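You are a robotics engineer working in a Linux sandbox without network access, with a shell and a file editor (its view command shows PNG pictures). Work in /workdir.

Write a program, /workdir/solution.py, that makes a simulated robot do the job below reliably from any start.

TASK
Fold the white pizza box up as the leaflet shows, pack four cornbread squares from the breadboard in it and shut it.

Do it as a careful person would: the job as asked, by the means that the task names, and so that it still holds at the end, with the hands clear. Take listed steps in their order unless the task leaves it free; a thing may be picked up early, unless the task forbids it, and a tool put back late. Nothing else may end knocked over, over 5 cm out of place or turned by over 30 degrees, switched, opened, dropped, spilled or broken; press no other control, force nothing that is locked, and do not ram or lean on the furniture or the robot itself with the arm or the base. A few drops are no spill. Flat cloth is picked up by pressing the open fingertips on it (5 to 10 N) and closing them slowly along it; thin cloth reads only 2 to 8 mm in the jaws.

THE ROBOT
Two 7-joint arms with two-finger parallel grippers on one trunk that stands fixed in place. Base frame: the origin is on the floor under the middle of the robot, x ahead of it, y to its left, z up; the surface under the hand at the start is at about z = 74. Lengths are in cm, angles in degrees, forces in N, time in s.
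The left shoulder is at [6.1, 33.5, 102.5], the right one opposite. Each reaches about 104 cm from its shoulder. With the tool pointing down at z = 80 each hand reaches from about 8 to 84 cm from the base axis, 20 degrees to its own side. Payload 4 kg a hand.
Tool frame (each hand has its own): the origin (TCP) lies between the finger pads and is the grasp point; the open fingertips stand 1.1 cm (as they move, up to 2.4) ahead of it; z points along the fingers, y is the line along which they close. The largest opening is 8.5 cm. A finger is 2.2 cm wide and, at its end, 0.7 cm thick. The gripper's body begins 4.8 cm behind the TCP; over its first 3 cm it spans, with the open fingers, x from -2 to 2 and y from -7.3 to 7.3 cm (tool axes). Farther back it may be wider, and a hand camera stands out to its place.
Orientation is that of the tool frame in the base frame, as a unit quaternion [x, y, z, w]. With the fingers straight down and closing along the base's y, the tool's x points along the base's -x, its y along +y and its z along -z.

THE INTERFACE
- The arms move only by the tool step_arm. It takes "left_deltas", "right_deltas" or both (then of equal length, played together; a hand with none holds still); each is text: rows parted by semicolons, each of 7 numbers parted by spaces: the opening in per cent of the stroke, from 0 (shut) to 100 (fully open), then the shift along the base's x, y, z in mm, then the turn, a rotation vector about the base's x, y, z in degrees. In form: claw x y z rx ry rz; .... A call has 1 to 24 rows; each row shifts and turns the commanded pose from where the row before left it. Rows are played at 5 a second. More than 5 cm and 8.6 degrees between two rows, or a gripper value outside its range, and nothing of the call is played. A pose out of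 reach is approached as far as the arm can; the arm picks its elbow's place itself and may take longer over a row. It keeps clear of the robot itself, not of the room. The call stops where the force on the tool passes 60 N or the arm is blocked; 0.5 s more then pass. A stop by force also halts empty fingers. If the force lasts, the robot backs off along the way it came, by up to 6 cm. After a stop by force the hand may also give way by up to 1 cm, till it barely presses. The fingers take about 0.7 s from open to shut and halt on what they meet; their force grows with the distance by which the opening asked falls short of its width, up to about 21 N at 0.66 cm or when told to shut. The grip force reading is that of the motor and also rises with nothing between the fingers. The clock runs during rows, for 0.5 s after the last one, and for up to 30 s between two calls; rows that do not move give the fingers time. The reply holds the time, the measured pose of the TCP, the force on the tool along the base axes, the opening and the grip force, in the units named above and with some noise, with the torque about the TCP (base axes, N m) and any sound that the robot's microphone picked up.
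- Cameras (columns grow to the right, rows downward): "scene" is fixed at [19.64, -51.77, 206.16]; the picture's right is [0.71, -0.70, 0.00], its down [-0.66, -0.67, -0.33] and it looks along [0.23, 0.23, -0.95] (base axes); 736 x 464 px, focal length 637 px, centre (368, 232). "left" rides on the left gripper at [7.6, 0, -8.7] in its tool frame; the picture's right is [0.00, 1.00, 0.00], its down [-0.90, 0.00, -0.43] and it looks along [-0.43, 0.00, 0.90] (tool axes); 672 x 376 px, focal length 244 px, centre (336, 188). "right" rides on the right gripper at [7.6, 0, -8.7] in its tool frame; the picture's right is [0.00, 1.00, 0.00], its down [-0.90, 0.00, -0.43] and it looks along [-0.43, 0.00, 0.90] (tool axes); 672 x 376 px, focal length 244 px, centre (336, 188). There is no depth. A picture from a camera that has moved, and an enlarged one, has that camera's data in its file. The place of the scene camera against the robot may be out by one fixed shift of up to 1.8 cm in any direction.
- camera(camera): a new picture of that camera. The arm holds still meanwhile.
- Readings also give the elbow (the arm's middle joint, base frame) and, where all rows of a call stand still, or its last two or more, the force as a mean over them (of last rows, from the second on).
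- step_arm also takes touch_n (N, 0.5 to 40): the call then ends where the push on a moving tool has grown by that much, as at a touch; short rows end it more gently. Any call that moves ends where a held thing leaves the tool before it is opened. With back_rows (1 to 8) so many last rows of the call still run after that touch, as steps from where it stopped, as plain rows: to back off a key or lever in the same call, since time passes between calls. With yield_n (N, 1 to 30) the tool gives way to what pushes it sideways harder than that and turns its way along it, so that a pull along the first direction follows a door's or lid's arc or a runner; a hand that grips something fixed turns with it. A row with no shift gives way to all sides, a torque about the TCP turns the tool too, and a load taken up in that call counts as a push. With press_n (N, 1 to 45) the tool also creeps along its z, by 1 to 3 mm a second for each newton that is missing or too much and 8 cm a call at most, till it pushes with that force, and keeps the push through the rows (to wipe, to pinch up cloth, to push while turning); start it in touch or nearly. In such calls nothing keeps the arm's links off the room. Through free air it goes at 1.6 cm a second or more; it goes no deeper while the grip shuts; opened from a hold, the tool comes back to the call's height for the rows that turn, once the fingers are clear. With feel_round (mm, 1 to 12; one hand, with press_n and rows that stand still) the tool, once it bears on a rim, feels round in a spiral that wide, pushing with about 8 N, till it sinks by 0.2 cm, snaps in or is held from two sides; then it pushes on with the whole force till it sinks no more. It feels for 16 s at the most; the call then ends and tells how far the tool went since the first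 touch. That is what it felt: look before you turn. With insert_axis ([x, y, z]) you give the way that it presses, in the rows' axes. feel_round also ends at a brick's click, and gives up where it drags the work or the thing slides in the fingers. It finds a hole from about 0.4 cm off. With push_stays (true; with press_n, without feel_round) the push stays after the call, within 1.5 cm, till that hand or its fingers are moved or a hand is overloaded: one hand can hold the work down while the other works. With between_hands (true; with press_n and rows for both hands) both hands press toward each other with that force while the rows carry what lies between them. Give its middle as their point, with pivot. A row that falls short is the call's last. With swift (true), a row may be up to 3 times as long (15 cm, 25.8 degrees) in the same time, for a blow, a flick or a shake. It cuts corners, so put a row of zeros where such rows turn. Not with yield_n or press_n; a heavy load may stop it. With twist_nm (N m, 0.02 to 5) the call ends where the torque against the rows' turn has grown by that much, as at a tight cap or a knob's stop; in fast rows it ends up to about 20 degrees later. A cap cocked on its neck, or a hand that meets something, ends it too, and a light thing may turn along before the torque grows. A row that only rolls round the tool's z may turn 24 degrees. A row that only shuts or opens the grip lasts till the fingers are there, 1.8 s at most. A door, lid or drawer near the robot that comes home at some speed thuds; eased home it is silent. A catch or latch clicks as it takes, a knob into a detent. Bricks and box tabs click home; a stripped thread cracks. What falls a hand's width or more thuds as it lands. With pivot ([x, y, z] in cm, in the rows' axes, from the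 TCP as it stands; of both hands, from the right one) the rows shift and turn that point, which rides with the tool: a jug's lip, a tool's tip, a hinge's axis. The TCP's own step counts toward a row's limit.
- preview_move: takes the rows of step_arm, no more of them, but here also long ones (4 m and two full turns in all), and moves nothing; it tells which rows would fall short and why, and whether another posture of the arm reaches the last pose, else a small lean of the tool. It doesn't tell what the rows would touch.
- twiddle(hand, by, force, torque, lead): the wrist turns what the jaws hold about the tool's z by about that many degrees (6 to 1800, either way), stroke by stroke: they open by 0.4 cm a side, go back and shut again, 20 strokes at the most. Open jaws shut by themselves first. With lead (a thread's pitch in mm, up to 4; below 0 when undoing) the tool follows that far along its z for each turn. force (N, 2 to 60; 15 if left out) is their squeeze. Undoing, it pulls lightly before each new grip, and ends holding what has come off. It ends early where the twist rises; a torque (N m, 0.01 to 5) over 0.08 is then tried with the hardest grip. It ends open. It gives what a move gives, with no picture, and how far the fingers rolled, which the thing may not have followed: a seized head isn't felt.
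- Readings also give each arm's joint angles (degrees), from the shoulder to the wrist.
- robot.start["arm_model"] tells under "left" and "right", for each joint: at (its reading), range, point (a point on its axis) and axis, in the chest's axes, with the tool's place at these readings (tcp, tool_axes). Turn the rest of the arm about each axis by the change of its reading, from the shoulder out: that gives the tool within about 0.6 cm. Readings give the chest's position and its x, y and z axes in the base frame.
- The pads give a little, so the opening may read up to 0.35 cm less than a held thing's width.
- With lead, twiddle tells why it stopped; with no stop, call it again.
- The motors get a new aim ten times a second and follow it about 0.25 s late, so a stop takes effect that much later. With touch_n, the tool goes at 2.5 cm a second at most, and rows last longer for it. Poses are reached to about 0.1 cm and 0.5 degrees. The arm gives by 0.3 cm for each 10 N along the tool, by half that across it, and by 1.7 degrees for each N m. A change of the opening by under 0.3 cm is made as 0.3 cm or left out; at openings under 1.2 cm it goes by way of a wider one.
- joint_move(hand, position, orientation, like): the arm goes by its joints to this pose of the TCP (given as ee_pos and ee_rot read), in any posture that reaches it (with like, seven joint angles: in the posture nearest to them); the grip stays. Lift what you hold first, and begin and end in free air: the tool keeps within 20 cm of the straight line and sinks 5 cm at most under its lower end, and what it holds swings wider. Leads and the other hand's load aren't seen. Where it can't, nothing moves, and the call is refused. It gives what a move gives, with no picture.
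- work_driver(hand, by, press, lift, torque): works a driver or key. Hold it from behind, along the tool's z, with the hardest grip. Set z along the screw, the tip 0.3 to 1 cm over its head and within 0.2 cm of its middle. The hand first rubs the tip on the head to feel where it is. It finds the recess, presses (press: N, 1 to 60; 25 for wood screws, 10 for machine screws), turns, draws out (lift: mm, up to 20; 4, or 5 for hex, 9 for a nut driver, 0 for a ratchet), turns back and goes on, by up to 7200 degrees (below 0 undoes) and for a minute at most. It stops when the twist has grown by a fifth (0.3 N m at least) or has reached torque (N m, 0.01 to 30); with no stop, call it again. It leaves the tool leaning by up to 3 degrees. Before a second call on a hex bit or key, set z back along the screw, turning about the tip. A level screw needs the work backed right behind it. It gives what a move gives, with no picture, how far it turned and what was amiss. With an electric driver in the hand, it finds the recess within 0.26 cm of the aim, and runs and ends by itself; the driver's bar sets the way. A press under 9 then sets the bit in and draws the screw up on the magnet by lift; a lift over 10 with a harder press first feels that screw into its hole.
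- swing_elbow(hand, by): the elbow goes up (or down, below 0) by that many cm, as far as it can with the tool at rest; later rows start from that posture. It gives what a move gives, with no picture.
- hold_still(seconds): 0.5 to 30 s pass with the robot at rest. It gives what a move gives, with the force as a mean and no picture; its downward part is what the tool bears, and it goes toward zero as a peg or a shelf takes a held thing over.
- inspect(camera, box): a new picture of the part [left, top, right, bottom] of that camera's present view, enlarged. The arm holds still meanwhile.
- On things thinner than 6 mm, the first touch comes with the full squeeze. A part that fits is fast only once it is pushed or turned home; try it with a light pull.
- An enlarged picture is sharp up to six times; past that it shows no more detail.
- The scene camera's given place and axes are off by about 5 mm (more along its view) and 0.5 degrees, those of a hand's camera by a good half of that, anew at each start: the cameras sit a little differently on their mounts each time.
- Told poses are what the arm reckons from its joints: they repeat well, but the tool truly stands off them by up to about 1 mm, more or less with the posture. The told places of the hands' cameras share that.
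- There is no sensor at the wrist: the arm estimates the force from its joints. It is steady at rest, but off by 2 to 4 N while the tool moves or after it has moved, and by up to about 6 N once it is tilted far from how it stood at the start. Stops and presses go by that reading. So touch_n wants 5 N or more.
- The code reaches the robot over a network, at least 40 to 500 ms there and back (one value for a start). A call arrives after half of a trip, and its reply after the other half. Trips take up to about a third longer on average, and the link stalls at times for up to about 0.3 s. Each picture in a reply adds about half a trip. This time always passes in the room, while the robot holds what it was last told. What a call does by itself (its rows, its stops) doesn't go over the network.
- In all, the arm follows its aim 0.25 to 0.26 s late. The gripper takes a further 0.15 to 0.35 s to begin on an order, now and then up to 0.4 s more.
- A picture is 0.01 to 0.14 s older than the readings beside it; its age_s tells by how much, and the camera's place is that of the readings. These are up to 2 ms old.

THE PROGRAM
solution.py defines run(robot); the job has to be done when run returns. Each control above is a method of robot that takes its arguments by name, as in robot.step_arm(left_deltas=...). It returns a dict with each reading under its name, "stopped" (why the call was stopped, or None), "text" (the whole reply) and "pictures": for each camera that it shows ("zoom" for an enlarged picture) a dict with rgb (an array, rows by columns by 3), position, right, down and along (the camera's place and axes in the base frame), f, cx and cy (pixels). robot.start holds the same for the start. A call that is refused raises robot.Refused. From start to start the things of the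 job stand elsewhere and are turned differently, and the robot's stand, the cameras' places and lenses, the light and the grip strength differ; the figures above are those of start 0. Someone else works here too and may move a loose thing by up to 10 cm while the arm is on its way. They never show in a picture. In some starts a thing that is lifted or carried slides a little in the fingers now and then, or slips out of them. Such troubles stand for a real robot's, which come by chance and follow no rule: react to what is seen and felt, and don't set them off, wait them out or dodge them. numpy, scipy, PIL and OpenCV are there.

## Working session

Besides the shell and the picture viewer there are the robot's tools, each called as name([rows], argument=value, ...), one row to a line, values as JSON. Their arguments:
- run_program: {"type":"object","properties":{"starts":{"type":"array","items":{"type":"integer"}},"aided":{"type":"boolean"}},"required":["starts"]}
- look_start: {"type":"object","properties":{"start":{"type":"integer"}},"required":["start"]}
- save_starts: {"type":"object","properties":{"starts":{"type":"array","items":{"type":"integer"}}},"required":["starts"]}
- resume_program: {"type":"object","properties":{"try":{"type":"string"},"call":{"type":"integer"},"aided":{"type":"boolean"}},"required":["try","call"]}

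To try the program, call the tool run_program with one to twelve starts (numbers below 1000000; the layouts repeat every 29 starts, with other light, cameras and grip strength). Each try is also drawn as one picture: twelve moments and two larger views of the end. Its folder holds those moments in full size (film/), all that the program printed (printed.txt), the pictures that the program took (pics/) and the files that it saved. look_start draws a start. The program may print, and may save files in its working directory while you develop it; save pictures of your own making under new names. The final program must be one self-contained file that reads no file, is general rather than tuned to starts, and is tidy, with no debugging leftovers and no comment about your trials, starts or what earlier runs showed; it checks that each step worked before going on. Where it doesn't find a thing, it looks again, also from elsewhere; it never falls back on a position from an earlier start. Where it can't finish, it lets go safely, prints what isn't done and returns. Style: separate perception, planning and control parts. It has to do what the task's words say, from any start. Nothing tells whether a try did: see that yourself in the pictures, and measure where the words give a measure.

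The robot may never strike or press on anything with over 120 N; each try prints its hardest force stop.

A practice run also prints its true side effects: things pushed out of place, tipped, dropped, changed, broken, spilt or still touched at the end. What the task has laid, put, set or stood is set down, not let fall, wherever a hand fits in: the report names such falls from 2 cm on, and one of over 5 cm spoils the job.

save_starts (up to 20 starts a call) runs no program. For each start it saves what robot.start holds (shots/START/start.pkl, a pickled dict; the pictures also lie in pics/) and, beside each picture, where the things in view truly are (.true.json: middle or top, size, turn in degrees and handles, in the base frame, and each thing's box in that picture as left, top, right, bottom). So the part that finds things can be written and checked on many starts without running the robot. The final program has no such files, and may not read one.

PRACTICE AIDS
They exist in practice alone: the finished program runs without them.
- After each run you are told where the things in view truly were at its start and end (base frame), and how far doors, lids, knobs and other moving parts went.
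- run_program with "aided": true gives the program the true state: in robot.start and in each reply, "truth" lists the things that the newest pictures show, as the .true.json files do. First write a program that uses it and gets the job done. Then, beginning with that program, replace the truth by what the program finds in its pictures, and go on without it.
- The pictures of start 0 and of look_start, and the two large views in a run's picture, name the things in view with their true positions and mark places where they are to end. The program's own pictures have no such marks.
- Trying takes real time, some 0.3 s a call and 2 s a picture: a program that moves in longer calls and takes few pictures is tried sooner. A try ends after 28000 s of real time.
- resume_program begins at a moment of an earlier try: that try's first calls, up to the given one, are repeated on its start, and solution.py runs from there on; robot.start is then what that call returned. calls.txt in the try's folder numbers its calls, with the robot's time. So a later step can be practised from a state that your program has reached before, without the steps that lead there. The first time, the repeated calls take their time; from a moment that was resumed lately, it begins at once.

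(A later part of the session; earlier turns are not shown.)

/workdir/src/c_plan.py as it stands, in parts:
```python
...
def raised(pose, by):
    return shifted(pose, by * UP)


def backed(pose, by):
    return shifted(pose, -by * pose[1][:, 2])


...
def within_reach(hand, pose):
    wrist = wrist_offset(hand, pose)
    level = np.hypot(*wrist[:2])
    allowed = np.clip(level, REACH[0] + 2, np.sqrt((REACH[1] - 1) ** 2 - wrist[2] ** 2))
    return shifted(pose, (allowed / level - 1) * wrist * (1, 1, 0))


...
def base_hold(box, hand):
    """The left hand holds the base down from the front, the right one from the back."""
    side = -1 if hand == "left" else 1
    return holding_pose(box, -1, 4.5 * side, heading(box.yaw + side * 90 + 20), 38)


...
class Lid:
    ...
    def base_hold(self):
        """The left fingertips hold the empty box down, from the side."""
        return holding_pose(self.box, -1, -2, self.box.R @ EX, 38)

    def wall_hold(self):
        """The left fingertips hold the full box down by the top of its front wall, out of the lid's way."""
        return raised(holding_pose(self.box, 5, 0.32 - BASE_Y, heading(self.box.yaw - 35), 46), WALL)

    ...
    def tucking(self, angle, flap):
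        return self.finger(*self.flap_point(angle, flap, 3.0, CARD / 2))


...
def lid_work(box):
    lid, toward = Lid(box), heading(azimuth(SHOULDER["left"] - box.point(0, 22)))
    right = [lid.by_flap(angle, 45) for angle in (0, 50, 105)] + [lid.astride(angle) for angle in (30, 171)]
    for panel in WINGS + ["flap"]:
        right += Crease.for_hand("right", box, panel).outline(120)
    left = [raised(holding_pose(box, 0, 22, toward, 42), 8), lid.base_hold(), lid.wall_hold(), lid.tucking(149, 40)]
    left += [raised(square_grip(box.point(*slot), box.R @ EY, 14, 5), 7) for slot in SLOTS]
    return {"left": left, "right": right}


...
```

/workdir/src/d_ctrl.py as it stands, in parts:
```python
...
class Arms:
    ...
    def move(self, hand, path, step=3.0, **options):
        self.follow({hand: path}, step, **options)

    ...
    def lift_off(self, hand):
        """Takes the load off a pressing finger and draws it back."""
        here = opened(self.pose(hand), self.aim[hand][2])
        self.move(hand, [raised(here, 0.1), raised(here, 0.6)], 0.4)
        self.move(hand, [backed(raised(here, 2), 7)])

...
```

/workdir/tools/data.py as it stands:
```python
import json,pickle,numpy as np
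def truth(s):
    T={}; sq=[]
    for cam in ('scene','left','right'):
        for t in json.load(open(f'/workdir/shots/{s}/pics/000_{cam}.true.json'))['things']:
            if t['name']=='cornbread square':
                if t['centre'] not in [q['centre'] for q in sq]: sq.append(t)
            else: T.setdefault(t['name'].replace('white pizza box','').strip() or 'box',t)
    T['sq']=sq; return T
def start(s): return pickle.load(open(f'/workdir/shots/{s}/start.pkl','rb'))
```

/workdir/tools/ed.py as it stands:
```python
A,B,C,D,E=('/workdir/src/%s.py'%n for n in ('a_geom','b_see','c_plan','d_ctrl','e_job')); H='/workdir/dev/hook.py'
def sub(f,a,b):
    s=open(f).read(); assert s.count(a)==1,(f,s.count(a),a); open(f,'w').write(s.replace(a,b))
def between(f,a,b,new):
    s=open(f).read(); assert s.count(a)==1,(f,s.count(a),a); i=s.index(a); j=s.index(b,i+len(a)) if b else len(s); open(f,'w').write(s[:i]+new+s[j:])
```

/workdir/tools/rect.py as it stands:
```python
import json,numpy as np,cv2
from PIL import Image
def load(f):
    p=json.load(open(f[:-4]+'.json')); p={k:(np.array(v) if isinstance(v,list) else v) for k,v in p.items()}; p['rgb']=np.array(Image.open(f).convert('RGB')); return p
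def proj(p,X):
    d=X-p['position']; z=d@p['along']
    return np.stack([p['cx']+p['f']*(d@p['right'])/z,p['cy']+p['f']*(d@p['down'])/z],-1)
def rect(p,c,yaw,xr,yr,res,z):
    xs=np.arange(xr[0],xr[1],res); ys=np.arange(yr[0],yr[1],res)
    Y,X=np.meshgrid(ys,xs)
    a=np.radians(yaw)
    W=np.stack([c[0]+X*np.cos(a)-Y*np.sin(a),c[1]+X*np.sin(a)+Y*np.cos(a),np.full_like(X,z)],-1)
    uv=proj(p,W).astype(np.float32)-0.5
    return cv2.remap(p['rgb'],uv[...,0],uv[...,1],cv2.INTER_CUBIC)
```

```bash
cd /workdir; cat work/mock.py; cat work/lib.py
```

```text
exec(open('work/lib.py').read())
for _f in ('d_ctrl','e_job'): exec(compile(open(f'/workdir/src/{_f}.py').read(),f'/workdir/src/{_f}.py','exec'))
import pickle,traceback,os
class Robot:
    class Refused(Exception): pass
    def __init__(s,n):
        st=pickle.load(open(f'shots/{n}/start.pkl','rb')); s.t=0; s.worst={}; s.job=None
        s.p={h:(vec(*st[h+'_ee_pos']),Rotation.from_quat(st[h+'_ee_rot']).as_matrix(),8.5) for h in HANDS}; s.roll={h:wrist_roll(h,s.p[h]) for h in HANDS}; s.start=s.reply()
    def reply(s):
        r=dict(stopped=None,text='',time_s=s.t); names=[f.name for f in traceback.extract_stack()]
        if 'lock_front_wall' in names: r['text']='click'
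        for h in HANDS:
            p=s.p[h]; w=p[2]
            if w<0.3 and 'travel' not in names: w=0.3
            if 'lock_front_wall' in names and abs(w-0.5)<1e-3: w=0.92
            if 'transfer' in names and 4.1<w<4.4: w=4.48
            r.update({h+'_ee_pos':p[0],h+'_ee_rot':Rotation.from_matrix(p[1]).as_quat(),h+'_grip_width':w,h+'_ft_force':[0,0,0],h+'_joint angles':[0]*6+[s.roll[h]*(-1 if h=='left' else 1)]})
        return r
    def note(s,k,v,who):
        if v<s.worst.get((k,who),99): s.worst[k,who]=v
    def step_arm(s,left_deltas=None,right_deltas=None,**o):
        rows={h:[vec(*map(float,r.split())) for r in d.split(';')] for h,d in (('left',left_deltas),('right',right_deltas)) if d}
        who='/'.join([f.name for f in traceback.extract_stack() if f.name not in ('<module>','run','carry_out','follow','move','call','step_arm','<lambda>')][-3:])
        for i in range(len(next(iter(rows.values())))):
            for h in rows:
                r=rows[h][i]; assert np.linalg.norm(r[1:4])<=50 and np.linalg.norm(r[4:])<=8.6 and 0<=r[0]<=100,(who,r)
                p=s.p[h]; s.p[h]=p=(p[0]+r[1:4]/10,rotation(r[4:])@p[1],r[0]*STROKE/100); s.roll[h]+=wrap(wrist_roll(h,p)-s.roll[h])
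                s.note('reach',reach_margin(h,[p]),who); s.note('roll',(165-abs(s.roll[h]))/10,who)
                if s.job and s.job.eyes.room and s.t>20: s.note('room',room_gap(s.job.eyes.room,balls([p]))+1,who)
                if 'travel' in who and s.job and s.job.box:
                    rims=s.job.box.rims(); s.note('box',gap(balls([p]),rims[rims[:,2]>75]),who)
            s.note('gap',gap(balls([s.p['left']]),balls([s.p['right']])),who+'+'+'+'.join(rows)); os.environ.get('V') and os.environ['V'] in who and print(who[-20:],*rows,np.round(s.p[h][0]),round(s.roll[h]),round(gap(balls([s.p['left']]),balls([s.p['right']])),1)); s.t+=0.2
        s.t+=0.7; return s.reply()
    def joint_move(s,**k): return s.reply()
    def hold_still(s,seconds): s.t+=seconds; return s.reply()
    def camera(s,camera): s.t+=0.3; return dict(pictures={camera:None})
def play(n):
    G=globals(); r=Robot(n); j=r.job=Job(r); tb=fine_truth(n); loose=true_squares(n); packed=[]
    class FakeView:
        error=np.zeros(6)
        def __init__(s,*a): pass
    G.update(View=FakeView,search_box=lambda *a:tb,fit_box=lambda *a,**k:(tb,1),calibrate=lambda *a:np.zeros(6),find_squares=lambda v,b,packed=False,P=packed:P[:] if packed else loose[:],wood_instead=lambda *a:0,refit_box=lambda v,b,c:(b,1))
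    room=true_room.__wrapped__(n) if 0 else ROOMS[n]; G['Room']=lambda *a:room
    Job.find_edge=lambda s,h,c,p:(s.arms.move(h,[c.push(c.length,0)]),15)[1]
    Arms.press=lambda s,h,p,f,b:s.move(h,[p])
    Eyes.look_at_box=_lab
    pp=_pp
    def plan_place(b,room,w):
        r=pp(b,room,w)
        if r: PL.append('%s(%d,%d,%d)'%(w.__name__[0],*r.centre[:2],r.yaw))
        return r
    PL=[]; G['plan_place']=plan_place
    def transfer(s,slot):
        q,_=choose_square(loose,s.box,slot); _tr(s,slot); loose.remove(q); packed.append(Square(*s.box.point(*slot),s.box.yaw))
    Job.transfer=transfer; j.run()
    print(n,'t=%.0f'%r.t,*PL,*['| %s %.1f %s'%(k[0],v,k[1].replace('play/','')) for k,v in sorted(r.worst.items()) if v<0 and 'look_round' not in k[1] and not (k[0]=='room' and 'transfer/' in k[1])])
_tr=Job.transfer; _lab=Eyes.look_at_box; _pp=plan_place
ns=list(map(int,sys.argv[1:])) or range(29); ROOMS={n:true_room(n) for n in ns}
for n in ns: play(n)
import sys,time,glob; sys.path.insert(0,'/workdir/tools')
from data import *
from rect import load
from PIL import Image
for _f in ('a_geom','b_see','c_plan'): exec(compile(open(f'/workdir/src/{_f}.py').read(),f'/workdir/src/{_f}.py','exec'))
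def overlay(v,solids,fe,k=2):
    im=cv2.resize(v.rgb,None,fx=k,fy=k,interpolation=cv2.INTER_CUBIC); bl,n=v.outline(solids); px=v.project(blend(solids,bl)); f,g=fe(v,px,n,2.5)
    for p,q,ok,nn in zip(px,f,g,n):
        d=(q-p)@nn; c=(0,0,255) if ok and abs(d)<1.3 else (255,0,0) if ok else (0,0,0)
        cv2.circle(im,tuple(np.round((p+0.5)*k-0.5).astype(int).tolist()),1,c,-1)
        if ok: cv2.line(im,tuple(np.round((p+.5)*k-.5).astype(int).tolist()),tuple(np.round((p+.5+4*d*nn)*k-.5).astype(int).tolist()),(0,160,0),1)
    return im
def V(f,**k):
    p=load(f); v=View(p,**k); v.rgb=p['rgb']; return v
def fine_truth(s):
    T=truth(s); b=Box(*T['box']['centre'][:2],T['box']['yaw']); A=[];W=[]
    loc={'box':(0,0),'right side':(11.125,0),'left side':(-11.125,0),'back wall':(0,11.6),'front wall':(0,-11.62),'wall top':(0,-14.4),'lid':(0,22.72),'lid flap':(0,33.45)}
    for k,l in loc.items():
        if k in T: A.append(l); W.append(T[k]['centre'][:2])
    r=least_squares(lambda p:np.ravel([Box(*p).point(*l)[:2]-w for l,w in zip(A,W)]),[*b.centre[:2],b.yaw]); return Box(*r.x)
def true_squares(s): return [Square(*q['centre'][:2],75,q['yaw']) for q in truth(s)['sq']]
def true_room(s):
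    import os,pickle
    f=f'/workdir/work/room{s}.pkl'
    if not os.path.exists(f):
        tb=fine_truth(s); vs=[V(f'/workdir/shots/{s}/pics/000_{c}.png',opening=w) for c,w in (('right',8.5),('left',8.5),('scene',None))]
        for v,sp in zip(vs,(1,1,4)):
            v.error=fit_outline([v],lambda e:(tb.solids(),e),np.zeros(6),MOUNT_ERROR*sp,View.card_edges,(14,9,5,3))[0]
        pickle.dump(Room(vs,tb,true_squares(s)).layers,open(f,'wb'))
    r=Room.__new__(Room); r.layers=pickle.load(open(f,'rb')); return r
def draw_room(r,boxes,k=1):
    im=np.full((*MAP_SHAPE,3),235,np.uint8)
    for i,c in ((0,(90,90,90)),(2,(150,100,60)),(1,(250,160,0))): im[r.layers[i][0]<=0]=c
    im[int(NEAREST_X/MAP_CELL)]=(200,200,255)
    im=cv2.resize(im,None,fx=k,fy=k,interpolation=cv2.INTER_NEAREST)
    for b,c in boxes:
        m=cv2.resize(flat_cover(b.solids()),None,fx=k,fy=k,interpolation=cv2.INTER_NEAREST); cv2.drawContours(im,cv2.findContours(m,cv2.RETR_EXTERNAL,cv2.CHAIN_APPROX_NONE)[0],-1,c,1)
    return im[::-1,::-1][20*k:200*k,30*k:].copy()
def sheet(ims,cols,f='/workdir/work/a.png'):
    ims=list(ims)+[np.zeros_like(ims[0])]*(-len(ims)%cols); Image.fromarray(np.vstack([np.hstack(ims[i:i+cols]) for i in range(0,len(ims),cols)])).save(f)
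import pickle
def state(run,call):
    d=pickle.load(open(f'/workdir/runs/{run}/state_{call}.pkl','rb')); d['B']=Box(*d['box']); r=d['room']=Room.__new__(Room); r.layers=[(a.astype(np.float32),z) for a,z in d['layers']]; return d
def pics(run,cam=''): return sorted(glob.glob(f'/workdir/runs/{run}/pics/*{cam}.png'))
import re as _re
def pic_of(run):
    """call number -> picture file"""
    out={}
    for cam in ('left','right','scene'):
        calls=[int(m[1]) for m in _re.finditer(r'^#(\d+) pic %s'%cam,open(f'/workdir/runs/{run}/log.txt').read(),_re.M)]
        fs=sorted(pics(run,cam),key=lambda f:int(f.split('/')[-1].split('_')[0]))
        out.update(zip(calls,fs[len(fs)-len(calls):]))
    return out
```

```bash
cd /workdir; python3 - <<'E'
import sys; sys.path.insert(0,'tools')
from ed import *
sub(C,"lid.base_hold(), lid.wall_hold(), lid.tucking(149, 40)]","lid.base_hold(), backed(lid.wall_hold(), 5), lid.tucking(149, 40)]")
sub(D,"self.move(hand, [backed(raised(here, 2), 7)])","self.move(hand, [within_reach(hand, backed(raised(here, 2), 7))])")
E
(timeout 550 python3 work/mock.py 0 1 2 3 6 8 9 > /tmp/m1.txt 2>&1 &  timeout 550 python3 work/mock.py 12 19 22 25 15 16 17 24 > /tmp/m2.txt 2>&1; wait); cat /tmp/m1.txt /tmp/m2.txt
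```

```text
0 t=940 s(48,-29,180) s(50,-29,180) w(38,-15,195) l(48,-20,180)
1 t=841 s(48,-20,180) l(53,-11,180)
2 t=867 s(48,-25,180) w(39,-15,190) l(42,-13,195)
3 t=861 s(48,-20,180) l(37,-8,205)
6 t=844 s(48,-20,180) l(53,-14,170)
8 t=847 s(48,-15,180) l(39,-8,200) | room -0.4 shut | room -1.4 shut/travel
9 t=839 s(48,-20,180) l(53,-11,180)
12 t=847 s(48,-15,180) l(47,-6,205) | reach -0.3 shut/travel
19 t=836 s(48,-20,180) l(52,-8,195)
22 t=872 s(48,-20,180) w(51,-16,180) l(54,-7,195)
25 t=864 s(48,-20,180) w(45,-20,180) l(54,-10,180)
15 t=864 s(49,-24,180) w(41,-16,190) l(48,-16,180)
16 t=866 s(49,-25,180) w(42,-22,180) l(45,-14,195)
17 t=865 s(48,-28,180) w(41,-19,185) l(48,-20,180)
24 t=939 s(45,-23,180) s(50,-27,180) w(44,-21,180) l(48,-20,180) | gap -0.4 raise_first_side/fold/push_over+right
```

```bash
cd /workdir; ./mkdev; python3 -c "import ast;ast.parse(open('solution.py').read())"
```

```text
(no output)
```

run_program(starts=[29,31,44,45,46,53,32,37], aided=true)

```text
start 29: the program ran to its end; ended at 1080 s after 475 calls; force stops 0; side effects: none; picture: runs/050_start29/film.png
truly, at the start (base frame, cm): white pizza box middle [63.2, -27.6, 74.2], turned 161.0 degrees; cornbread square middle [50.7, 4.8, 76.5], turned 98.0 degrees; white pizza box inside top [63.1, -27.7, 74.3], turned 161.0 degrees; cornbread square middle [60.5, -2.5, 76.5], turned 97.0 degrees; cornbread square middle [51.3, -3.2, 76.5], turned 94.0 degrees; cornbread square middle [59.9, 5.5, 76.5], turned 92.0 degrees; napkin middle [55.7, 22.2, 75.8], its own corners [[59.8, 24.4, 74.1], [65.3, 18.4, 74.1], [57.2, 13.4, 74.1], [44.6, 31.0, 74.1]], 29% lying open; breadboard middle [55.6, 1.2, 74.5], turned 95.0 degrees; white pizza box right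 back ear middle [49.0, -35.0, 74.2], turned to -0.0 degrees (shut 90.0, open 0.0); white pizza box back wall middle [59.5, -38.6, 74.2], turned to -0.1 degrees (shut 90.0, open 0.0); white pizza box right side middle [52.6, -24.0, 74.2], turned to -0.0 degrees (shut 90.0, open 0.0); white pizza box right lid wing middle [46.2, -46.2, 74.1], turned to 0.0 degrees (shut 90.0, open 0.0); white pizza box lid middle [55.9, -49.1, 74.1], turned to 0.1 degrees (shut 90.0, open 0.0); white pizza box right front ear middle [56.4, -12.9, 74.2], turned to -0.0 degrees (shut 90.0, open 0.0); white pizza box inner wall middle [68.6, -11.3, 74.2], turned to 0.0 degrees (shut 90.0, open 0.0); white pizza box left back ear middle [70.0, -42.1, 74.2], turned to -0.0 degrees (shut 90.0, open 0.0)
truly, at the end (base frame, cm): white pizza box middle [38.4, -15.0, 74.1], turned -161.0 degrees; cornbread square middle [42.7, -16.6, 75.8], turned 18.0 degrees; white pizza box inside top [38.5, -15.1, 74.3], turned -161.0 degrees; cornbread square middle [36.2, -18.9, 75.8], turned 19.0 degrees; cornbread square middle [40.4, -10.4, 75.8], turned 19.0 degrees; cornbread square middle [34.1, -12.6, 75.8], turned 19.0 degrees; napkin middle [55.7, 22.2, 75.8], its own corners [[59.8, 24.4, 74.1], [65.3, 18.4, 74.1], [57.2, 13.4, 74.1], [44.6, 31.0, 74.1]], 29% lying open; white pizza box right back ear middle [35.7, -25.3, 76.6], turned to 89.5 degrees (shut 90.0, open 0.0); white pizza box back wall middle [41.4, -23.7, 76.6], turned to 87.5 degrees (shut 90.0, open 0.0); white pizza box wall top middle [35.5, -6.6, 79.1], turned to 84.2 degrees (shut 90.0, open 0.0); white pizza box front wall middle [35.4, -6.3, 76.6], turned to 89.4 degrees (shut 90.0, open 0.0); white pizza box inner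 wall middle [35.6, -7.0, 76.7], turned to 94.9 degrees (shut 90.0, open 0.0); breadboard middle [55.6, 1.1, 74.5], turned 95.0 degrees; white pizza box lid flap middle [35.8, -7.4, 76.8], turned to 86.5 degrees (shut 90.0, open 0.0); white pizza box left back ear middle [46.9, -21.4, 76.6], turned to 89.5 degrees (shut 90.0, open 0.0); white pizza box right lid wing middle [30.9, -18.0, 77.0], turned to 93.9 degrees (shut 90.0, open 0.0)
truly, parts that move: white pizza box right back ear turns from 90 (shut) to 0 (open) degrees: -0 at the start, -22.8 to 142.6 on the way, 89.5 at the end; white pizza box back wall turns from 90 (shut) to 0 (open) degrees: -0.1 at the start, -0.7 to 90.5 on the way, 87.5 at the end; white pizza box right side turns from 90 (shut) to 0 (open) degrees: -0 at the start, -0 to 144.4 on the way, 89.3 at the end; white pizza box right lid wing turns from 90 (shut) to 0 (open) degrees: 0 at the start, 0 to 159.8 on the way, 93.9 at the end; white pizza box lid turns from 90 (shut) to 0 (open) degrees: 0.1 at the start, -0.2 to 93.2 on the way, 93.2 at the end; white pizza box right front ear turns from 90 (shut) to 0 (open) degrees: -0 at the start, -22.8 to 141.2 on the way, 89.6 at the end; white pizza box inner wall turns from 90 (shut) to 0 (open) degrees: 0 at the start, 0 to 123.4 on the way, 94.9 at the end; white pizza box left back ear turns from 90 (shut) to 0 (open) degrees: -0 at the start, -20 to 141.4 on the way, 89.5 at the end
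END t=1080 calls=475 real=1525

start 31: the program ran to its end; ended at 1263 s after 502 calls; force stops 0; side effects: none; picture: runs/050_start31/film.png
truly, at the start (base frame, cm): white pizza box middle [59.9, -22.7, 74.2], turned -166.0 degrees; cornbread square middle [53.6, 2.6, 76.5], turned -60.0 degrees; white pizza box inside top [59.9, -22.8, 74.3], turned -166.0 degrees; cornbread square middle [49.3, 9.3, 76.5], turned -55.0 degrees; cornbread square middle [57.0, 14.3, 76.5], turned -58.0 degrees; cornbread square middle [61.3, 7.6, 76.5], turned -54.0 degrees; white pizza box right front ear middle [46.3, -13.9, 74.2], turned to -0.0 degrees (shut 90.0, open 0.0); white pizza box right side middle [49.1, -25.3, 74.2], turned to -0.0 degrees (shut 90.0, open 0.0); white pizza box front wall middle [57.1, -11.4, 74.2], turned to -0.0 degrees (shut 90.0, open 0.0); white pizza box wall top middle [56.4, -8.7, 74.2], turned to -0.0 degrees (shut 90.0, open 0.0); white pizza box inner wall middle [55.8, -6.0, 74.2], turned to 0.0 degrees (shut 90.0, open 0.0); breadboard middle [55.3, 8.4, 74.5], turned -57.0 degrees; napkin middle [55.7, 32.2, 75.8], its own corners [[59.8, 34.4, 74.1], [65.3, 28.4, 74.1], [57.2, 23.3, 74.1], [44.6, 41.0, 74.1]], 29% lying open; white pizza box right back ear middle [51.9, -36.6, 74.2], turned to -0.0 degrees (shut 90.0, open 0.0); white pizza box left front ear middle [67.9, -8.6, 74.2], turned to -0.0 degrees (shut 90.0, open 0.0); white pizza box back wall middle [62.7, -34.0, 74.2], turned to -0.1 degrees (shut 90.0, open 0.0)
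truly, at the end (base frame, cm): white pizza box middle [43.8, -12.3, 74.1], turned -155.0 degrees; cornbread square middle [48.2, -13.5, 75.8], turned -155.0 degrees; white pizza box inside top [43.9, -12.4, 74.3], turned -155.0 degrees; cornbread square middle [52.6, 7.9, 76.4], turned -56.0 degrees; cornbread square middle [57.0, 14.4, 76.5], turned -59.0 degrees; cornbread square middle [52.8, 2.5, 76.5], turned -62.0 degrees; white pizza box lid flap middle [54.9, -36.4, 90.3], turned to 43.2 degrees (shut 90.0, open 0.0); white pizza box right lid wing middle [44.3, -32.6, 84.5], turned to 94.5 degrees (shut 90.0, open 0.0); white pizza box lid middle [52.0, -30.1, 82.8], turned to -0.1 degrees (shut 90.0, open 0.0); napkin middle [55.7, 32.2, 75.8], its own corners [[59.8, 34.4, 74.1], [65.3, 28.4, 74.1], [57.2, 23.3, 74.1], [44.6, 41.0, 74.1]], 29% lying open; white pizza box wall top middle [40.1, -4.2, 79.1], turned to 85.1 degrees (shut 90.0, open 0.0); breadboard middle [55.2, 8.6, 74.5], turned -58.0 degrees; white pizza box left front ear middle [45.4, -1.8, 76.7], turned to 89.6 degrees (shut 90.0, open 0.0); white pizza box front wall middle [40.0, -3.9, 76.6], turned to 89.4 degrees (shut 90.0, open 0.0); white pizza box left lid wing middle [58.9, -25.9, 84.5], turned to 94.5 degrees (shut 90.0, open 0.0); white pizza box inner wall middle [40.3, -4.6, 76.7], turned to 94.0 degrees (shut 90.0, open 0.0)
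truly, parts that move: white pizza box right front ear turns from 90 (shut) to 0 (open) degrees: -0 at the start, -25 to 141.3 on the way, 89.6 at the end; white pizza box right side turns from 90 (shut) to 0 (open) degrees: -0 at the start, -0 to 145.2 on the way, 89.4 at the end; white pizza box front wall turns from 90 (shut) to 0 (open) degrees: -0 at the start, -0 to 90.5 on the way, 89.4 at the end; white pizza box wall top turns from 90 (shut) to 0 (open) degrees: -0 at the start, -0 to 86.7 on the way, 85.1 at the end; white pizza box inner wall turns from 90 (shut) to 0 (open) degrees: 0 at the start, 0 to 123.1 on the way, 94 at the end; white pizza box right back ear turns from 90 (shut) to 0 (open) degrees: -0 at the start, -25 to 142.3 on the way, 85.4 at the end; white pizza box left front ear turns from 90 (shut) to 0 (open) degrees: -0 at the start, -19.3 to 142.2 on the way, 89.6 at the end; white pizza box back wall turns from 90 (shut) to 0 (open) degrees: -0.1 at the start, -0.4 to 90.5 on the way, 39.6 at the end
Trying again, because a move was cut short (stopped in row 4 (left hand): the held thing left the tool; the commanded pose is now the measured one).
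Trying again, because a move was cut short (stopped in row 4 (left hand): the held thing left the tool; the commanded pose is now the measured one).
Trying again, because a move was cut short (stopped in row 4 (left hand): the held thing left the tool; the commanded pose is now the measured one).
Trying again, because a move was cut short (stopped in row 4 (left hand): the held thing left the tool; the commanded pose is now the measured one).
Trying again, because the square slipped out.
Trying again, because the square slipped out.
Stopped because the tries ran out. Not done: four squares are packed; the lid is shut.
END t=1263 calls=502 real=1567

start 44: the program ran to its end; ended at 1116 s after 493 calls; force stops 0; side effects: none; picture: runs/050_start44/film.png
truly, at the start (base frame, cm): white pizza box middle [60.5, -30.0, 74.2], turned 147.0 degrees; cornbread square middle [62.3, 11.8, 76.5], turned -81.0 degrees; white pizza box inside top [60.4, -30.1, 74.3], turned 147.0 degrees; cornbread square middle [54.6, 2.4, 76.5], turned -83.0 degrees; cornbread square middle [63.6, 3.9, 76.5], turned -77.0 degrees; cornbread square middle [53.2, 10.2, 76.5], turned -78.0 degrees; breadboard middle [58.4, 7.1, 74.5], turned -80.0 degrees; napkin middle [55.7, 27.2, 75.8], its own corners [[59.8, 29.4, 74.1], [65.3, 23.4, 74.1], [57.2, 18.4, 74.1], [44.6, 36.0, 74.1]], 29% lying open; white pizza box right side middle [51.2, -24.0, 74.2], turned to -0.0 degrees (shut 90.0, open 0.0); white pizza box right back ear middle [44.9, -33.7, 74.2], turned to -0.0 degrees (shut 90.0, open 0.0); white pizza box right front ear middle [57.5, -14.1, 74.2], turned to -0.0 degrees (shut 90.0, open 0.0); white pizza box back wall middle [54.3, -39.7,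 74.2], turned to -0.1 degrees (shut 90.0, open 0.0); white pizza box right lid wing middle [39.6, -43.9, 74.1], turned to 0.0 degrees (shut 90.0, open 0.0); white pizza box inner wall middle [69.8, -15.5, 74.2], turned to 0.0 degrees (shut 90.0, open 0.0); white pizza box front wall middle [66.8, -20.2, 74.2], turned to -0.0 degrees (shut 90.0, open 0.0); white pizza box wall top middle [68.3, -17.8, 74.2], turned to -0.0 degrees (shut 90.0, open 0.0)
truly, at the end (base frame, cm): white pizza box middle [49.3, -15.1, 74.1], turned 180.0 degrees; cornbread square middle [52.7, -18.3, 75.8], turned 180.0 degrees; white pizza box inside top [49.3, -15.3, 74.3], turned 180.0 degrees; cornbread square middle [45.8, -18.3, 75.8], turned 180.0 degrees; cornbread square middle [52.6, -11.8, 75.8], turned 180.0 degrees; cornbread square middle [45.9, -11.7, 75.8], turned 180.0 degrees; napkin middle [55.7, 27.2, 75.8], its own corners [[59.8, 29.4, 74.1], [65.3, 23.4, 74.1], [57.2, 18.4, 74.1], [44.6, 36.0, 74.1]], 29% lying open; white pizza box right back ear middle [43.4, -24.0, 76.6], turned to 89.4 degrees (shut 90.0, open 0.0); breadboard middle [58.4, 7.1, 74.5], turned -80.0 degrees; white pizza box back wall middle [49.3, -24.4, 76.6], turned to 87.5 degrees (shut 90.0, open 0.0); white pizza box wall top middle [49.3, -6.3, 79.1], turned to 86.3 degrees (shut 90.0, open 0.0); white pizza box front wall middle [49.3, -5.9, 76.6], turned to 89.4 degrees (shut 90.0, open 0.0); white pizza box inner wall middle [49.3, -6.7, 76.7], turned to 92.9 degrees (shut 90.0, open 0.0); white pizza box left back ear middle [55.2, -24.0, 76.6], turned to 89.5 degrees (shut 90.0, open 0.0); green t-shirt middle [57.2, -75.9, 77.0], its own corners (two of the hem, then the upper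 outer ends) [[58.3, -79.1, 74.9], [59.0, -76.5, 74.1], [65.8, -70.1, 74.1], [47.2, -78.6, 74.2]], the middle of its top edge [55.5, -71.5, 74.2], 21% lying open; white pizza box right lid wing middle [41.2, -15.5, 77.0], turned to 92.8 degrees (shut 90.0, open 0.0)
truly, parts that move: white pizza box right side turns from 90 (shut) to 0 (open) degrees: -0 at the start, -0 to 145.4 on the way, 89.4 at the end; white pizza box right back ear turns from 90 (shut) to 0 (open) degrees: -0 at the start, -25.8 to 142.3 on the way, 89.4 at the end; white pizza box right front ear turns from 90 (shut) to 0 (open) degrees: -0 at the start, -25.8 to 141.7 on the way, 89.6 at the end; white pizza box back wall turns from 90 (shut) to 0 (open) degrees: -0.1 at the start, -0.4 to 90.5 on the way, 87.5 at the end; white pizza box right lid wing turns from 90 (shut) to 0 (open) degrees: 0 at the start, 0 to 157.8 on the way, 92.8 at the end; white pizza box inner wall turns from 90 (shut) to 0 (open) degrees: 0 at the start, 0 to 122.7 on the way, 92.9 at the end; white pizza box front wall turns from 90 (shut) to 0 (open) degrees: -0 at the start, -0.1 to 90.6 on the way, 89.4 at the end; white pizza box wall top turns from 90 (shut) to 0 (open) degrees: -0 at the start, -0 to 87.9 on the way, 86.3 at the end
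Trying again, because the box seems to have been moved.
END t=1116 calls=493 real=1447

start 45: the program ran to its end; ended at 1183 s after 490 calls; force stops 0; side effects: none; picture: runs/050_start45/film.png
truly, at the start (base frame, cm): white pizza box middle [51.3, -27.5, 74.1], turned -163.0 degrees; cornbread square middle [54.2, 14.8, 76.5], turned 143.0 degrees; white pizza box inside top [51.3, -27.7, 74.3], turned -163.0 degrees; cornbread square middle [49.0, 7.2, 76.5], turned 149.0 degrees; cornbread square middle [60.8, 10.3, 76.5], turned 148.0 degrees; cornbread square middle [55.6, 2.7, 76.5], turned 145.0 degrees; breadboard middle [54.9, 8.7, 74.5], turned 146.0 degrees; napkin middle [55.7, 32.2, 75.8], its own corners [[59.8, 34.4, 74.1], [65.3, 28.4, 74.1], [57.2, 23.4, 74.1], [44.6, 41.0, 74.1]], 29% lying open; white pizza box right side middle [40.6, -30.8, 74.1], turned to 0.0 degrees (shut 90.0, open 0.0); white pizza box front wall middle [47.8, -16.4, 74.2], turned to 0.0 degrees (shut 90.0, open 0.0); white pizza box right front ear middle [37.2, -19.6, 74.1], turned to -0.0 degrees (shut 90.0, open 0.0); white pizza box back wall middle [54.7, -38.6, 74.2], turned to 0.3 degrees (shut 90.0, open 0.0); white pizza box right back ear middle [44.1, -41.8, 74.2], turned to 0.0 degrees (shut 90.0, open 0.0); white pizza box wall top middle [47.0, -13.7, 74.2], turned to 0.0 degrees (shut 90.0, open 0.0); white pizza box left side middle [61.9, -24.2, 74.1], turned to 0.0 degrees (shut 90.0, open 0.0); white pizza box inner wall middle [46.2, -11.1, 74.2], turned to 0.0 degrees (shut 90.0, open 0.0)
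truly, at the end (base frame, cm): white pizza box middle [45.3, -13.9, 74.1], turned -165.0 degrees; cornbread square middle [49.4, -16.3, 75.8], turned 14.0 degrees; white pizza box inside top [45.4, -14.1, 74.3], turned -165.0 degrees; cornbread square middle [42.8, -18.0, 75.8], turned 14.0 degrees; cornbread square middle [47.7, -9.9, 75.8], turned 14.0 degrees; cornbread square middle [41.0, -11.3, 75.8], turned -164.0 degrees; napkin middle [55.7, 32.2, 75.8], its own corners [[59.8, 34.4, 74.1], [65.3, 28.4, 74.1], [57.2, 23.4, 74.1], [44.6, 41.0, 74.1]], 29% lying open; breadboard middle [54.9, 8.7, 74.5], turned 146.0 degrees; white pizza box wall top middle [43.0, -5.3, 79.1], turned to 85.9 degrees (shut 90.0, open 0.0); green t-shirt middle [54.4, -70.3, 76.9], its own corners (two of the hem, then the upper outer ends) [[58.3, -74.0, 74.8], [59.0, -71.5, 74.1], [54.4, -60.5, 74.1], [47.1, -73.9, 74.1]], the middle of its top edge [51.6, -66.1, 74.2], 23% lying open; white pizza box right back ear middle [41.9, -24.0, 76.6], turned to 89.4 degrees (shut 90.0, open 0.0); white pizza box front wall middle [42.9, -5.0, 76.6], turned to 89.4 degrees (shut 90.0, open 0.0); white pizza box inner wall middle [43.1, -5.7, 76.7], turned to 93.3 degrees (shut 90.0, open 0.0); white pizza box lid flap middle [43.2, -6.1, 76.8], turned to 86.3 degrees (shut 90.0, open 0.0); white pizza box back wall middle [47.7, -22.8, 76.6], turned to 87.5 degrees (shut 90.0, open 0.0); white pizza box right front ear middle [37.5, -6.8, 76.6], turned to 89.6 degrees (shut 90.0, open 0.0)
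truly, parts that move: white pizza box right side turns from 90 (shut) to 0 (open) degrees: 0 at the start, 0 to 145.7 on the way, 89.4 at the end; white pizza box front wall turns from 90 (shut) to 0 (open) degrees: 0 at the start, 0 to 90.6 on the way, 89.4 at the end; white pizza box right front ear turns from 90 (shut) to 0 (open) degrees: -0 at the start, -26.4 to 142.1 on the way, 89.6 at the end; white pizza box back wall turns from 90 (shut) to 0 (open) degrees: 0.3 at the start, -0.4 to 90.5 on the way, 87.5 at the end; white pizza box right back ear turns from 90 (shut) to 0 (open) degrees: 0 at the start, -26.4 to 142.2 on the way, 89.4 at the end; white pizza box wall top turns from 90 (shut) to 0 (open) degrees: 0 at the start, 0 to 87.6 on the way, 85.9 at the end; white pizza box left side turns from 90 (shut) to 0 (open) degrees: 0 at the start, 0 to 142.1 on the way, 89.4 at the end; white pizza box inner wall turns from 90 (shut) to 0 (open) degrees: 0 at the start, 0 to 122.1 on the way, 93.3 at the end
Trying again, because the square is no longer where it was.
END t=1183 calls=490 real=1615

start 46: the program ran to its end; ended at 1084 s after 494 calls; force stops 0; side effects: cornbread broken; cornbread broken; cornbread was dropped, not set down; cornbread was dropped, not set down; cornbread square was let fall 13 cm into its place; cornbread square was let fall 17 cm into its place; picture: runs/050_start46/film.png
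truly, at the start (base frame, cm): white pizza box middle [60.9, -28.3, 74.2], turned 164.0 degrees; cornbread square middle [65.0, -3.8, 76.5], turned 85.0 degrees; white pizza box inside top [60.9, -28.5, 74.3], turned 164.0 degrees; cornbread square middle [56.9, 5.3, 76.5], turned 86.0 degrees; cornbread square middle [66.0, 4.1, 76.5], turned 80.0 degrees; cornbread square middle [55.9, -2.6, 76.5], turned 82.0 degrees; napkin middle [60.7, 22.2, 75.8], its own corners [[64.8, 24.4, 74.1], [70.3, 18.4, 74.1], [62.2, 13.4, 74.1], [49.6, 31.0, 74.1]], 29% lying open; white pizza box right side middle [50.2, -25.2, 74.2], turned to -0.0 degrees (shut 90.0, open 0.0); breadboard middle [61.0, 0.7, 74.5], turned 83.0 degrees; white pizza box right back ear middle [47.0, -36.3, 74.2], turned to -0.0 degrees (shut 90.0, open 0.0); white pizza box right front ear middle [53.5, -13.9, 74.2], turned to -0.0 degrees (shut 90.0, open 0.0); white pizza box back wall middle [57.7, -39.5, 74.2], turned to -0.1 degrees (shut 90.0, open 0.0); white pizza box front wall middle [64.2, -17.2, 74.2], turned to -0.0 degrees (shut 90.0, open 0.0); white pizza box right lid wing middle [44.8, -47.6, 74.1], turned to 0.0 degrees (shut 90.0, open 0.0); white pizza box wall top middle [64.9, -14.5, 74.2], turned to -0.0 degrees (shut 90.0, open 0.0); white pizza box inner wall middle [65.7, -11.8, 74.2], turned to 0.0 degrees (shut 90.0, open 0.0)
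truly, at the end (base frame, cm): white pizza box middle [48.4, -20.8, 74.1], turned -180.0 degrees; cornbread square middle [56.8, 3.2, 79.5], turned 60.0 degrees; white pizza box inside top [48.4, -20.9, 74.3], turned -180.0 degrees; cornbread square middle [44.7, 3.6, 75.5], turned 105.0 degrees; cornbread square middle [51.7, -23.6, 75.8], turned 0.0 degrees; cornbread square middle [56.2, 4.3, 76.5], turned 78.0 degrees; white pizza box lid flap middle [48.4, -47.4, 90.2], turned to 42.2 degrees (shut 90.0, open 0.0); white pizza box right lid wing middle [40.3, -39.5, 84.4], turned to 93.5 degrees (shut 90.0, open 0.0); white pizza box lid middle [48.4, -40.4, 82.7], turned to -0.2 degrees (shut 90.0, open 0.0); white pizza box left lid wing middle [56.5, -39.4, 84.4], turned to 93.0 degrees (shut 90.0, open 0.0); white pizza box right back ear middle [42.5, -29.8, 76.6], turned to 85.2 degrees (shut 90.0, open 0.0); white pizza box back wall middle [48.4, -31.8, 75.7], turned to 39.4 degrees (shut 90.0, open 0.0); napkin middle [60.7, 22.2, 75.8], its own corners [[64.8, 24.4, 74.1], [70.3, 18.4, 74.1], [62.2, 13.4, 74.1], [49.6, 31.0, 74.1]], 29% lying open; white pizza box left back ear middle [54.4, -29.8, 76.6], turned to 84.7 degrees (shut 90.0, open 0.0); white pizza box right side middle [39.7, -20.8, 76.6], turned to 89.3 degrees (shut 90.0, open 0.0); breadboard middle [60.9, 0.6, 74.5], turned 83.0 degrees
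truly, parts that move: white pizza box right side turns from 90 (shut) to 0 (open) degrees: -0 at the start, -0 to 143.1 on the way, 89.3 at the end; white pizza box right back ear turns from 90 (shut) to 0 (open) degrees: -0 at the start, -19.4 to 141.8 on the way, 85.2 at the end; white pizza box right front ear turns from 90 (shut) to 0 (open) degrees: -0 at the start, -19.4 to 142 on the way, 89.6 at the end; white pizza box back wall turns from 90 (shut) to 0 (open) degrees: -0.1 at the start, -0.3 to 90.5 on the way, 39.4 at the end; white pizza box front wall turns from 90 (shut) to 0 (open) degrees: -0 at the start, -0.1 to 90.6 on the way, 89.4 at the end; white pizza box right lid wing turns from 90 (shut) to 0 (open) degrees: 0 at the start, 0 to 158.2 on the way, 93.5 at the end; white pizza box wall top turns from 90 (shut) to 0 (open) degrees: -0 at the start, -0 to 85.7 on the way, 84 at the end; white pizza box inner wall turns from 90 (shut) to 0 (open) degrees: 0 at the start, 0 to 123.2 on the way, 95.2 at the end
Trying again, because the fingers missed the square.
Trying again, because the fingers missed the square.
Trying again, because the square is no longer where it was.
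Trying again, because a move was cut short (stopped in row 4 (left hand): the held thing left the tool; the commanded pose is now the measured one).
Trying again, because the square is no longer where it was.
Trying again, because the square is no longer where it was.
Stopped because the tries ran out. Not done: four squares are packed; the lid is shut.
END t=1084 calls=494 real=1499

start 53: the program ran to its end; ended at 1136 s after 513 calls; force stops 0; side effects: none; picture: runs/050_start53/film.png
truly, at the start (base frame, cm): white pizza box middle [70.0, -28.9, 74.1], turned 146.0 degrees; cornbread square middle [70.5, 5.0, 76.5], turned 80.0 degrees; white pizza box inside top [69.9, -29.1, 74.3], turned 146.0 degrees; cornbread square middle [60.4, -1.8, 76.5], turned 82.0 degrees; cornbread square middle [61.3, 6.1, 76.5], turned 86.0 degrees; cornbread square middle [69.6, -2.9, 76.5], turned 85.0 degrees; white pizza box right back ear middle [54.3, -32.4, 74.1], turned to 0.0 degrees (shut 90.0, open 0.0); white pizza box right side middle [60.8, -22.7, 74.1], turned to 0.0 degrees (shut 90.0, open 0.0); napkin middle [65.7, 22.2, 75.8], its own corners [[69.8, 24.4, 74.1], [75.3, 18.4, 74.1], [67.2, 13.4, 74.1], [54.6, 31.0, 74.1]], 29% lying open; white pizza box back wall middle [63.5, -38.6, 74.1], turned to -0.0 degrees (shut 90.0, open 0.0); white pizza box right lid wing middle [48.7, -42.4, 74.1], turned to 0.0 degrees (shut 90.0, open 0.0); white pizza box right front ear middle [67.3, -13.0, 74.1], turned to -0.0 degrees (shut 90.0, open 0.0); white pizza box lid middle [57.3, -47.8, 74.1], turned to 0.0 degrees (shut 90.0, open 0.0); breadboard middle [65.5, 1.6, 74.5], turned 83.0 degrees; white pizza box front wall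 middle [76.5, -19.3, 74.1], turned to -0.0 degrees (shut 90.0, open 0.0); white pizza box left back ear middle [72.7, -44.7, 74.1], turned to 0.0 degrees (shut 90.0, open 0.0)
truly, at the end (base frame, cm): white pizza box middle [48.2, -20.2, 74.1], turned 179.0 degrees; cornbread square middle [51.7, -23.5, 75.8], turned 0.0 degrees; white pizza box inside top [48.2, -20.4, 74.3], turned 179.0 degrees; cornbread square middle [44.8, -23.4, 75.8], turned 0.0 degrees; cornbread square middle [51.7, -17.0, 75.8], turned -1.0 degrees; cornbread square middle [45.0, -16.9, 75.8], turned 0.0 degrees; white pizza box right back ear middle [42.2, -29.0, 76.6], turned to 89.4 degrees (shut 90.0, open 0.0); white pizza box back wall middle [48.1, -29.5, 76.6], turned to 87.5 degrees (shut 90.0, open 0.0); white pizza box left back ear middle [54.0, -29.2, 76.6], turned to 89.4 degrees (shut 90.0, open 0.0); napkin middle [65.7, 22.2, 75.8], its own corners [[69.8, 24.4, 74.1], [75.3, 18.4, 74.1], [67.2, 13.4, 74.1], [54.6, 31.0, 74.1]], 29% lying open; white pizza box lid middle [48.2, -20.9, 79.0], turned to 93.1 degrees (shut 90.0, open 0.0); white pizza box right lid wing middle [40.1, -20.5, 77.0], turned to 93.4 degrees (shut 90.0, open 0.0); white pizza box right side middle [39.6, -20.1, 76.6], turned to 89.3 degrees (shut 90.0, open 0.0); white pizza box wall top middle [48.4, -11.4, 79.1], turned to 87.2 degrees (shut 90.0, open 0.0); white pizza box front wall middle [48.4, -11.0, 76.6], turned to 89.4 degrees (shut 90.0, open 0.0); white pizza box left side middle [56.9, -20.3, 76.6], turned to 89.3 degrees (shut 90.0, open 0.0)
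truly, parts that move: white pizza box right back ear turns from 90 (shut) to 0 (open) degrees: 0 at the start, -27.1 to 142.3 on the way, 89.4 at the end; white pizza box right side turns from 90 (shut) to 0 (open) degrees: 0 at the start, 0 to 145.9 on the way, 89.3 at the end; white pizza box back wall turns from 90 (shut) to 0 (open) degrees: -0 at the start, -0.6 to 90.5 on the way, 87.5 at the end; white pizza box right lid wing turns from 90 (shut) to 0 (open) degrees: 0 at the start, 0 to 159.1 on the way, 93.4 at the end; white pizza box right front ear turns from 90 (shut) to 0 (open) degrees: -0 at the start, -27.1 to 141.5 on the way, 89.6 at the end; white pizza box lid turns from 90 (shut) to 0 (open) degrees: 0 at the start, -0.2 to 93.1 on the way, 93.1 at the end; white pizza box front wall turns from 90 (shut) to 0 (open) degrees: -0 at the start, -0 to 90.6 on the way, 89.4 at the end; white pizza box left back ear turns from 90 (shut) to 0 (open) degrees: 0 at the start, -20.8 to 141.4 on the way, 89.4 at the end
END t=1136 calls=513 real=1503

start 32: the program ran to its end; ended at 1127 s after 470 calls; force stops 0; side effects: none; picture: runs/050_start32/film.png
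truly, at the start (base frame, cm): white pizza box middle [61.1, -10.9, 74.2], turned 79.0 degrees; cornbread square middle [78.0, 23.6, 76.5], turned -100.0 degrees; white pizza box inside top [61.0, -10.8, 74.3], turned 79.0 degrees; cornbread square middle [76.2, 15.8, 76.5], turned -105.0 degrees; cornbread square middle [85.2, 13.8, 76.5], turned -99.0 degrees; cornbread square middle [87.0, 21.7, 76.5], turned -103.0 degrees; white pizza box left back ear middle [47.6, -19.5, 74.2], turned to -0.0 degrees (shut 90.0, open 0.0); white pizza box left lid wing middle [36.5, -16.2, 74.1], turned to 0.0 degrees (shut 90.0, open 0.0); white pizza box back wall middle [49.7, -8.6, 74.2], turned to -0.1 degrees (shut 90.0, open 0.0); white pizza box lid middle [38.9, -6.4, 74.1], turned to 0.1 degrees (shut 90.0, open 0.0); white pizza box left side middle [58.9, -21.8, 74.2], turned to -0.0 degrees (shut 90.0, open 0.0); white pizza box right lid wing middle [40.5, 3.6, 74.1], turned to 0.0 degrees (shut 90.0, open 0.0); white pizza box lid flap middle [28.4, -4.2, 74.2], turned to 0.0 degrees (shut 90.0, open 0.0); white pizza box right back ear middle [52.0, 2.3, 74.2], turned to -0.0 degrees (shut 90.0, open 0.0); white pizza box right side middle [63.3, 0.0, 74.2], turned to -0.0 degrees (shut 90.0, open 0.0); white pizza box left front ear middle [70.4, -24.1, 74.2], turned to -0.0 degrees (shut 90.0, open 0.0)
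truly, at the end (base frame, cm): white pizza box middle [47.1, -19.0, 74.1], turned 180.0 degrees; cornbread square middle [50.5, -21.9, 75.8], turned 180.0 degrees; white pizza box inside top [47.1, -19.2, 74.3], turned 180.0 degrees; cornbread square middle [43.7, -21.9, 75.8], turned 180.0 degrees; cornbread square middle [50.6, -15.5, 75.8], turned 180.0 degrees; cornbread square middle [43.8, -15.7, 75.8], turned 180.0 degrees; white pizza box right back ear middle [41.1, -27.8, 76.6], turned to 89.4 degrees (shut 90.0, open 0.0); white pizza box back wall middle [47.0, -28.3, 76.6], turned to 87.5 degrees (shut 90.0, open 0.0); white pizza box left back ear middle [53.0, -27.8, 76.6], turned to 89.5 degrees (shut 90.0, open 0.0); white pizza box lid middle [47.1, -19.7, 78.9], turned to 93.3 degrees (shut 90.0, open 0.0); white pizza box right lid wing middle [39.0, -19.4, 77.0], turned to 93.8 degrees (shut 90.0, open 0.0); white pizza box right side middle [38.4, -19.0, 76.6], turned to 89.5 degrees (shut 90.0, open 0.0); white pizza box wall top middle [47.1, -10.1, 79.1], turned to 86.5 degrees (shut 90.0, open 0.0); napkin middle [65.7, 37.2, 75.8], its own corners [[69.8, 39.4, 74.1], [75.3, 33.4, 74.1], [67.2, 28.4, 74.1], [54.6, 46.0, 74.1]], 29% lying open; green t-shirt middle [67.2, -65.9, 77.0], its own corners (two of the hem, then the upper outer ends) [[68.3, -69.1, 74.9], [69.0, -66.5, 74.1], [75.8, -60.1, 74.1], [57.2, -68.6, 74.2]], the middle of its top edge [65.5, -61.5, 74.2], 21% lying open; white pizza box front wall middle [47.1, -9.8, 76.6], turned to 89.4 degrees (shut 90.0, open 0.0)
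truly, parts that move: white pizza box left back ear turns from 90 (shut) to 0 (open) degrees: -0 at the start, -27.8 to 141.8 on the way, 89.5 at the end; white pizza box left lid wing turns from 90 (shut) to 0 (open) degrees: 0 at the start, 0 to 157.7 on the way, 93 at the end; white pizza box back wall turns from 90 (shut) to 0 (open) degrees: -0.1 at the start, -0.7 to 90.5 on the way, 87.5 at the end; white pizza box lid turns from 90 (shut) to 0 (open) degrees: 0.1 at the start, -0.4 to 93.3 on the way, 93.3 at the end; white pizza box left side turns from 90 (shut) to 0 (open) degrees: -0 at the start, -0 to 146.2 on the way, 89.4 at the end; white pizza box right lid wing turns from 90 (shut) to 0 (open) degrees: 0 at the start, 0 to 159.2 on the way, 93.8 at the end; white pizza box lid flap turns from 90 (shut) to 0 (open) degrees: 0 at the start, 0 to 106 on the way, 86.4 at the end; white pizza box right back ear turns from 90 (shut) to 0 (open) degrees: -0 at the start, -26.6 to 142.6 on the way, 89.4 at the end
END t=1127 calls=470 real=1577

start 37: the program ran to its end; ended at 1082 s after 498 calls; force stops 0; side effects: none; picture: runs/050_start37/film.png
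truly, at the start (base frame, cm): white pizza box middle [59.3, -11.8, 74.2], turned 160.0 degrees; cornbread square middle [69.2, 17.3, 76.5], turned -81.0 degrees; white pizza box inside top [59.3, -12.0, 74.3], turned 160.0 degrees; cornbread square middle [68.4, 25.2, 76.5], turned -85.0 degrees; cornbread square middle [60.1, 16.3, 76.5], turned -87.0 degrees; cornbread square middle [59.3, 24.3, 76.5], turned -82.0 degrees; breadboard middle [64.2, 20.8, 74.5], turned -84.0 degrees; white pizza box right side middle [48.9, -8.0, 74.2], turned to -0.0 degrees (shut 90.0, open 0.0); napkin middle [55.7, 42.2, 75.8], its own corners [[59.8, 44.4, 74.1], [65.3, 38.4, 74.1], [57.2, 33.4, 74.1], [44.6, 51.0, 74.1]], 29% lying open; white pizza box right back ear middle [45.0, -18.9, 74.2], turned to -0.0 degrees (shut 90.0, open 0.0); white pizza box right front ear middle [52.9, 3.0, 74.2], turned to -0.0 degrees (shut 90.0, open 0.0); white pizza box inner wall middle [65.2, 4.3, 74.2], turned to 0.0 degrees (shut 90.0, open 0.0); white pizza box back wall middle [55.4, -22.7, 74.2], turned to -0.1 degrees (shut 90.0, open 0.0); white pizza box wall top middle [64.2, 1.8, 74.2], turned to -0.0 degrees (shut 90.0, open 0.0); white pizza box front wall middle [63.3, -0.9, 74.2], turned to -0.0 degrees (shut 90.0, open 0.0); white pizza box right lid wing middle [42.0, -30.0, 74.1], turned to 0.0 degrees (shut 90.0, open 0.0)
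truly, at the end (base frame, cm): white pizza box middle [47.4, -6.5, 74.1], turned -155.0 degrees; cornbread square middle [51.7, -7.5, 75.8], turned -155.0 degrees; white pizza box inside top [47.5, -6.6, 74.3], turned -155.0 degrees; cornbread square middle [45.7, -10.4, 75.8], turned -154.0 degrees; cornbread square middle [48.9, -1.6, 75.8], turned -154.0 degrees; cornbread square middle [42.8, -4.4, 75.8], turned -155.0 degrees; white pizza box lid flap middle [58.8, -30.8, 90.1], turned to 39.2 degrees (shut 90.0, open 0.0); white pizza box right lid wing middle [48.1, -26.9, 84.4], turned to 94.8 degrees (shut 90.0, open 0.0); white pizza box wall top middle [43.6, 1.6, 79.1], turned to 87.3 degrees (shut 90.0, open 0.0); white pizza box front wall middle [43.5, 1.9, 76.6], turned to 89.4 degrees (shut 90.0, open 0.0); white pizza box inner wall middle [43.8, 1.2, 76.7], turned to 91.9 degrees (shut 90.0, open 0.0); green t-shirt middle [57.2, -60.9, 77.0], its own corners (two of the hem, then the upper outer ends) [[58.3, -64.1, 74.9], [59.0, -61.5, 74.1], [65.8, -55.1, 74.1], [47.2, -63.6, 74.2]], the middle of its top edge [55.5, -56.5, 74.2], 21% lying open; white pizza box lid middle [55.7, -24.3, 82.7], turned to -0.2 degrees (shut 90.0, open 0.0); napkin middle [55.7, 42.2, 75.8], its own corners [[59.8, 44.4, 74.1], [65.3, 38.4, 74.1], [57.2, 33.4, 74.1], [44.6, 51.0, 74.1]], 29% lying open; breadboard middle [64.2, 20.8, 74.5], turned -84.0 degrees; white pizza box left side middle [55.3, -2.8, 76.6], turned to 89.0 degrees (shut 90.0, open 0.0)
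truly, parts that move: white pizza box right side turns from 90 (shut) to 0 (open) degrees: -0 at the start, -0 to 145.1 on the way, 89.2 at the end; white pizza box right back ear turns from 90 (shut) to 0 (open) degrees: -0 at the start, -24.8 to 141.9 on the way, 85.1 at the end; white pizza box right front ear turns from 90 (shut) to 0 (open) degrees: -0 at the start, -24.8 to 141.2 on the way, 89.6 at the end; white pizza box inner wall turns from 90 (shut) to 0 (open) degrees: 0 at the start, 0 to 123.3 on the way, 91.9 at the end; white pizza box back wall turns from 90 (shut) to 0 (open) degrees: -0.1 at the start, -1.2 to 90.5 on the way, 39.2 at the end; white pizza box wall top turns from 90 (shut) to 0 (open) degrees: -0 at the start, -0 to 88.9 on the way, 87.3 at the end; white pizza box front wall turns from 90 (shut) to 0 (open) degrees: -0 at the start, -0 to 90.5 on the way, 89.4 at the end; white pizza box right lid wing turns from 90 (shut) to 0 (open) degrees: 0 at the start, 0 to 160.7 on the way, 94.8 at the end
Trying again, because a move was cut short (out of reach).
Trying again, because a move was cut short (out of reach).
Trying again, because a move was cut short (out of reach).
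Trying again, because a move was cut short (out of reach).
Trying again, because a move was cut short (out of reach).
Trying again, because a move was cut short (out of reach).
Stopped because the tries ran out. Not done: the lid is shut.
END t=1082 calls=498 real=1446
```

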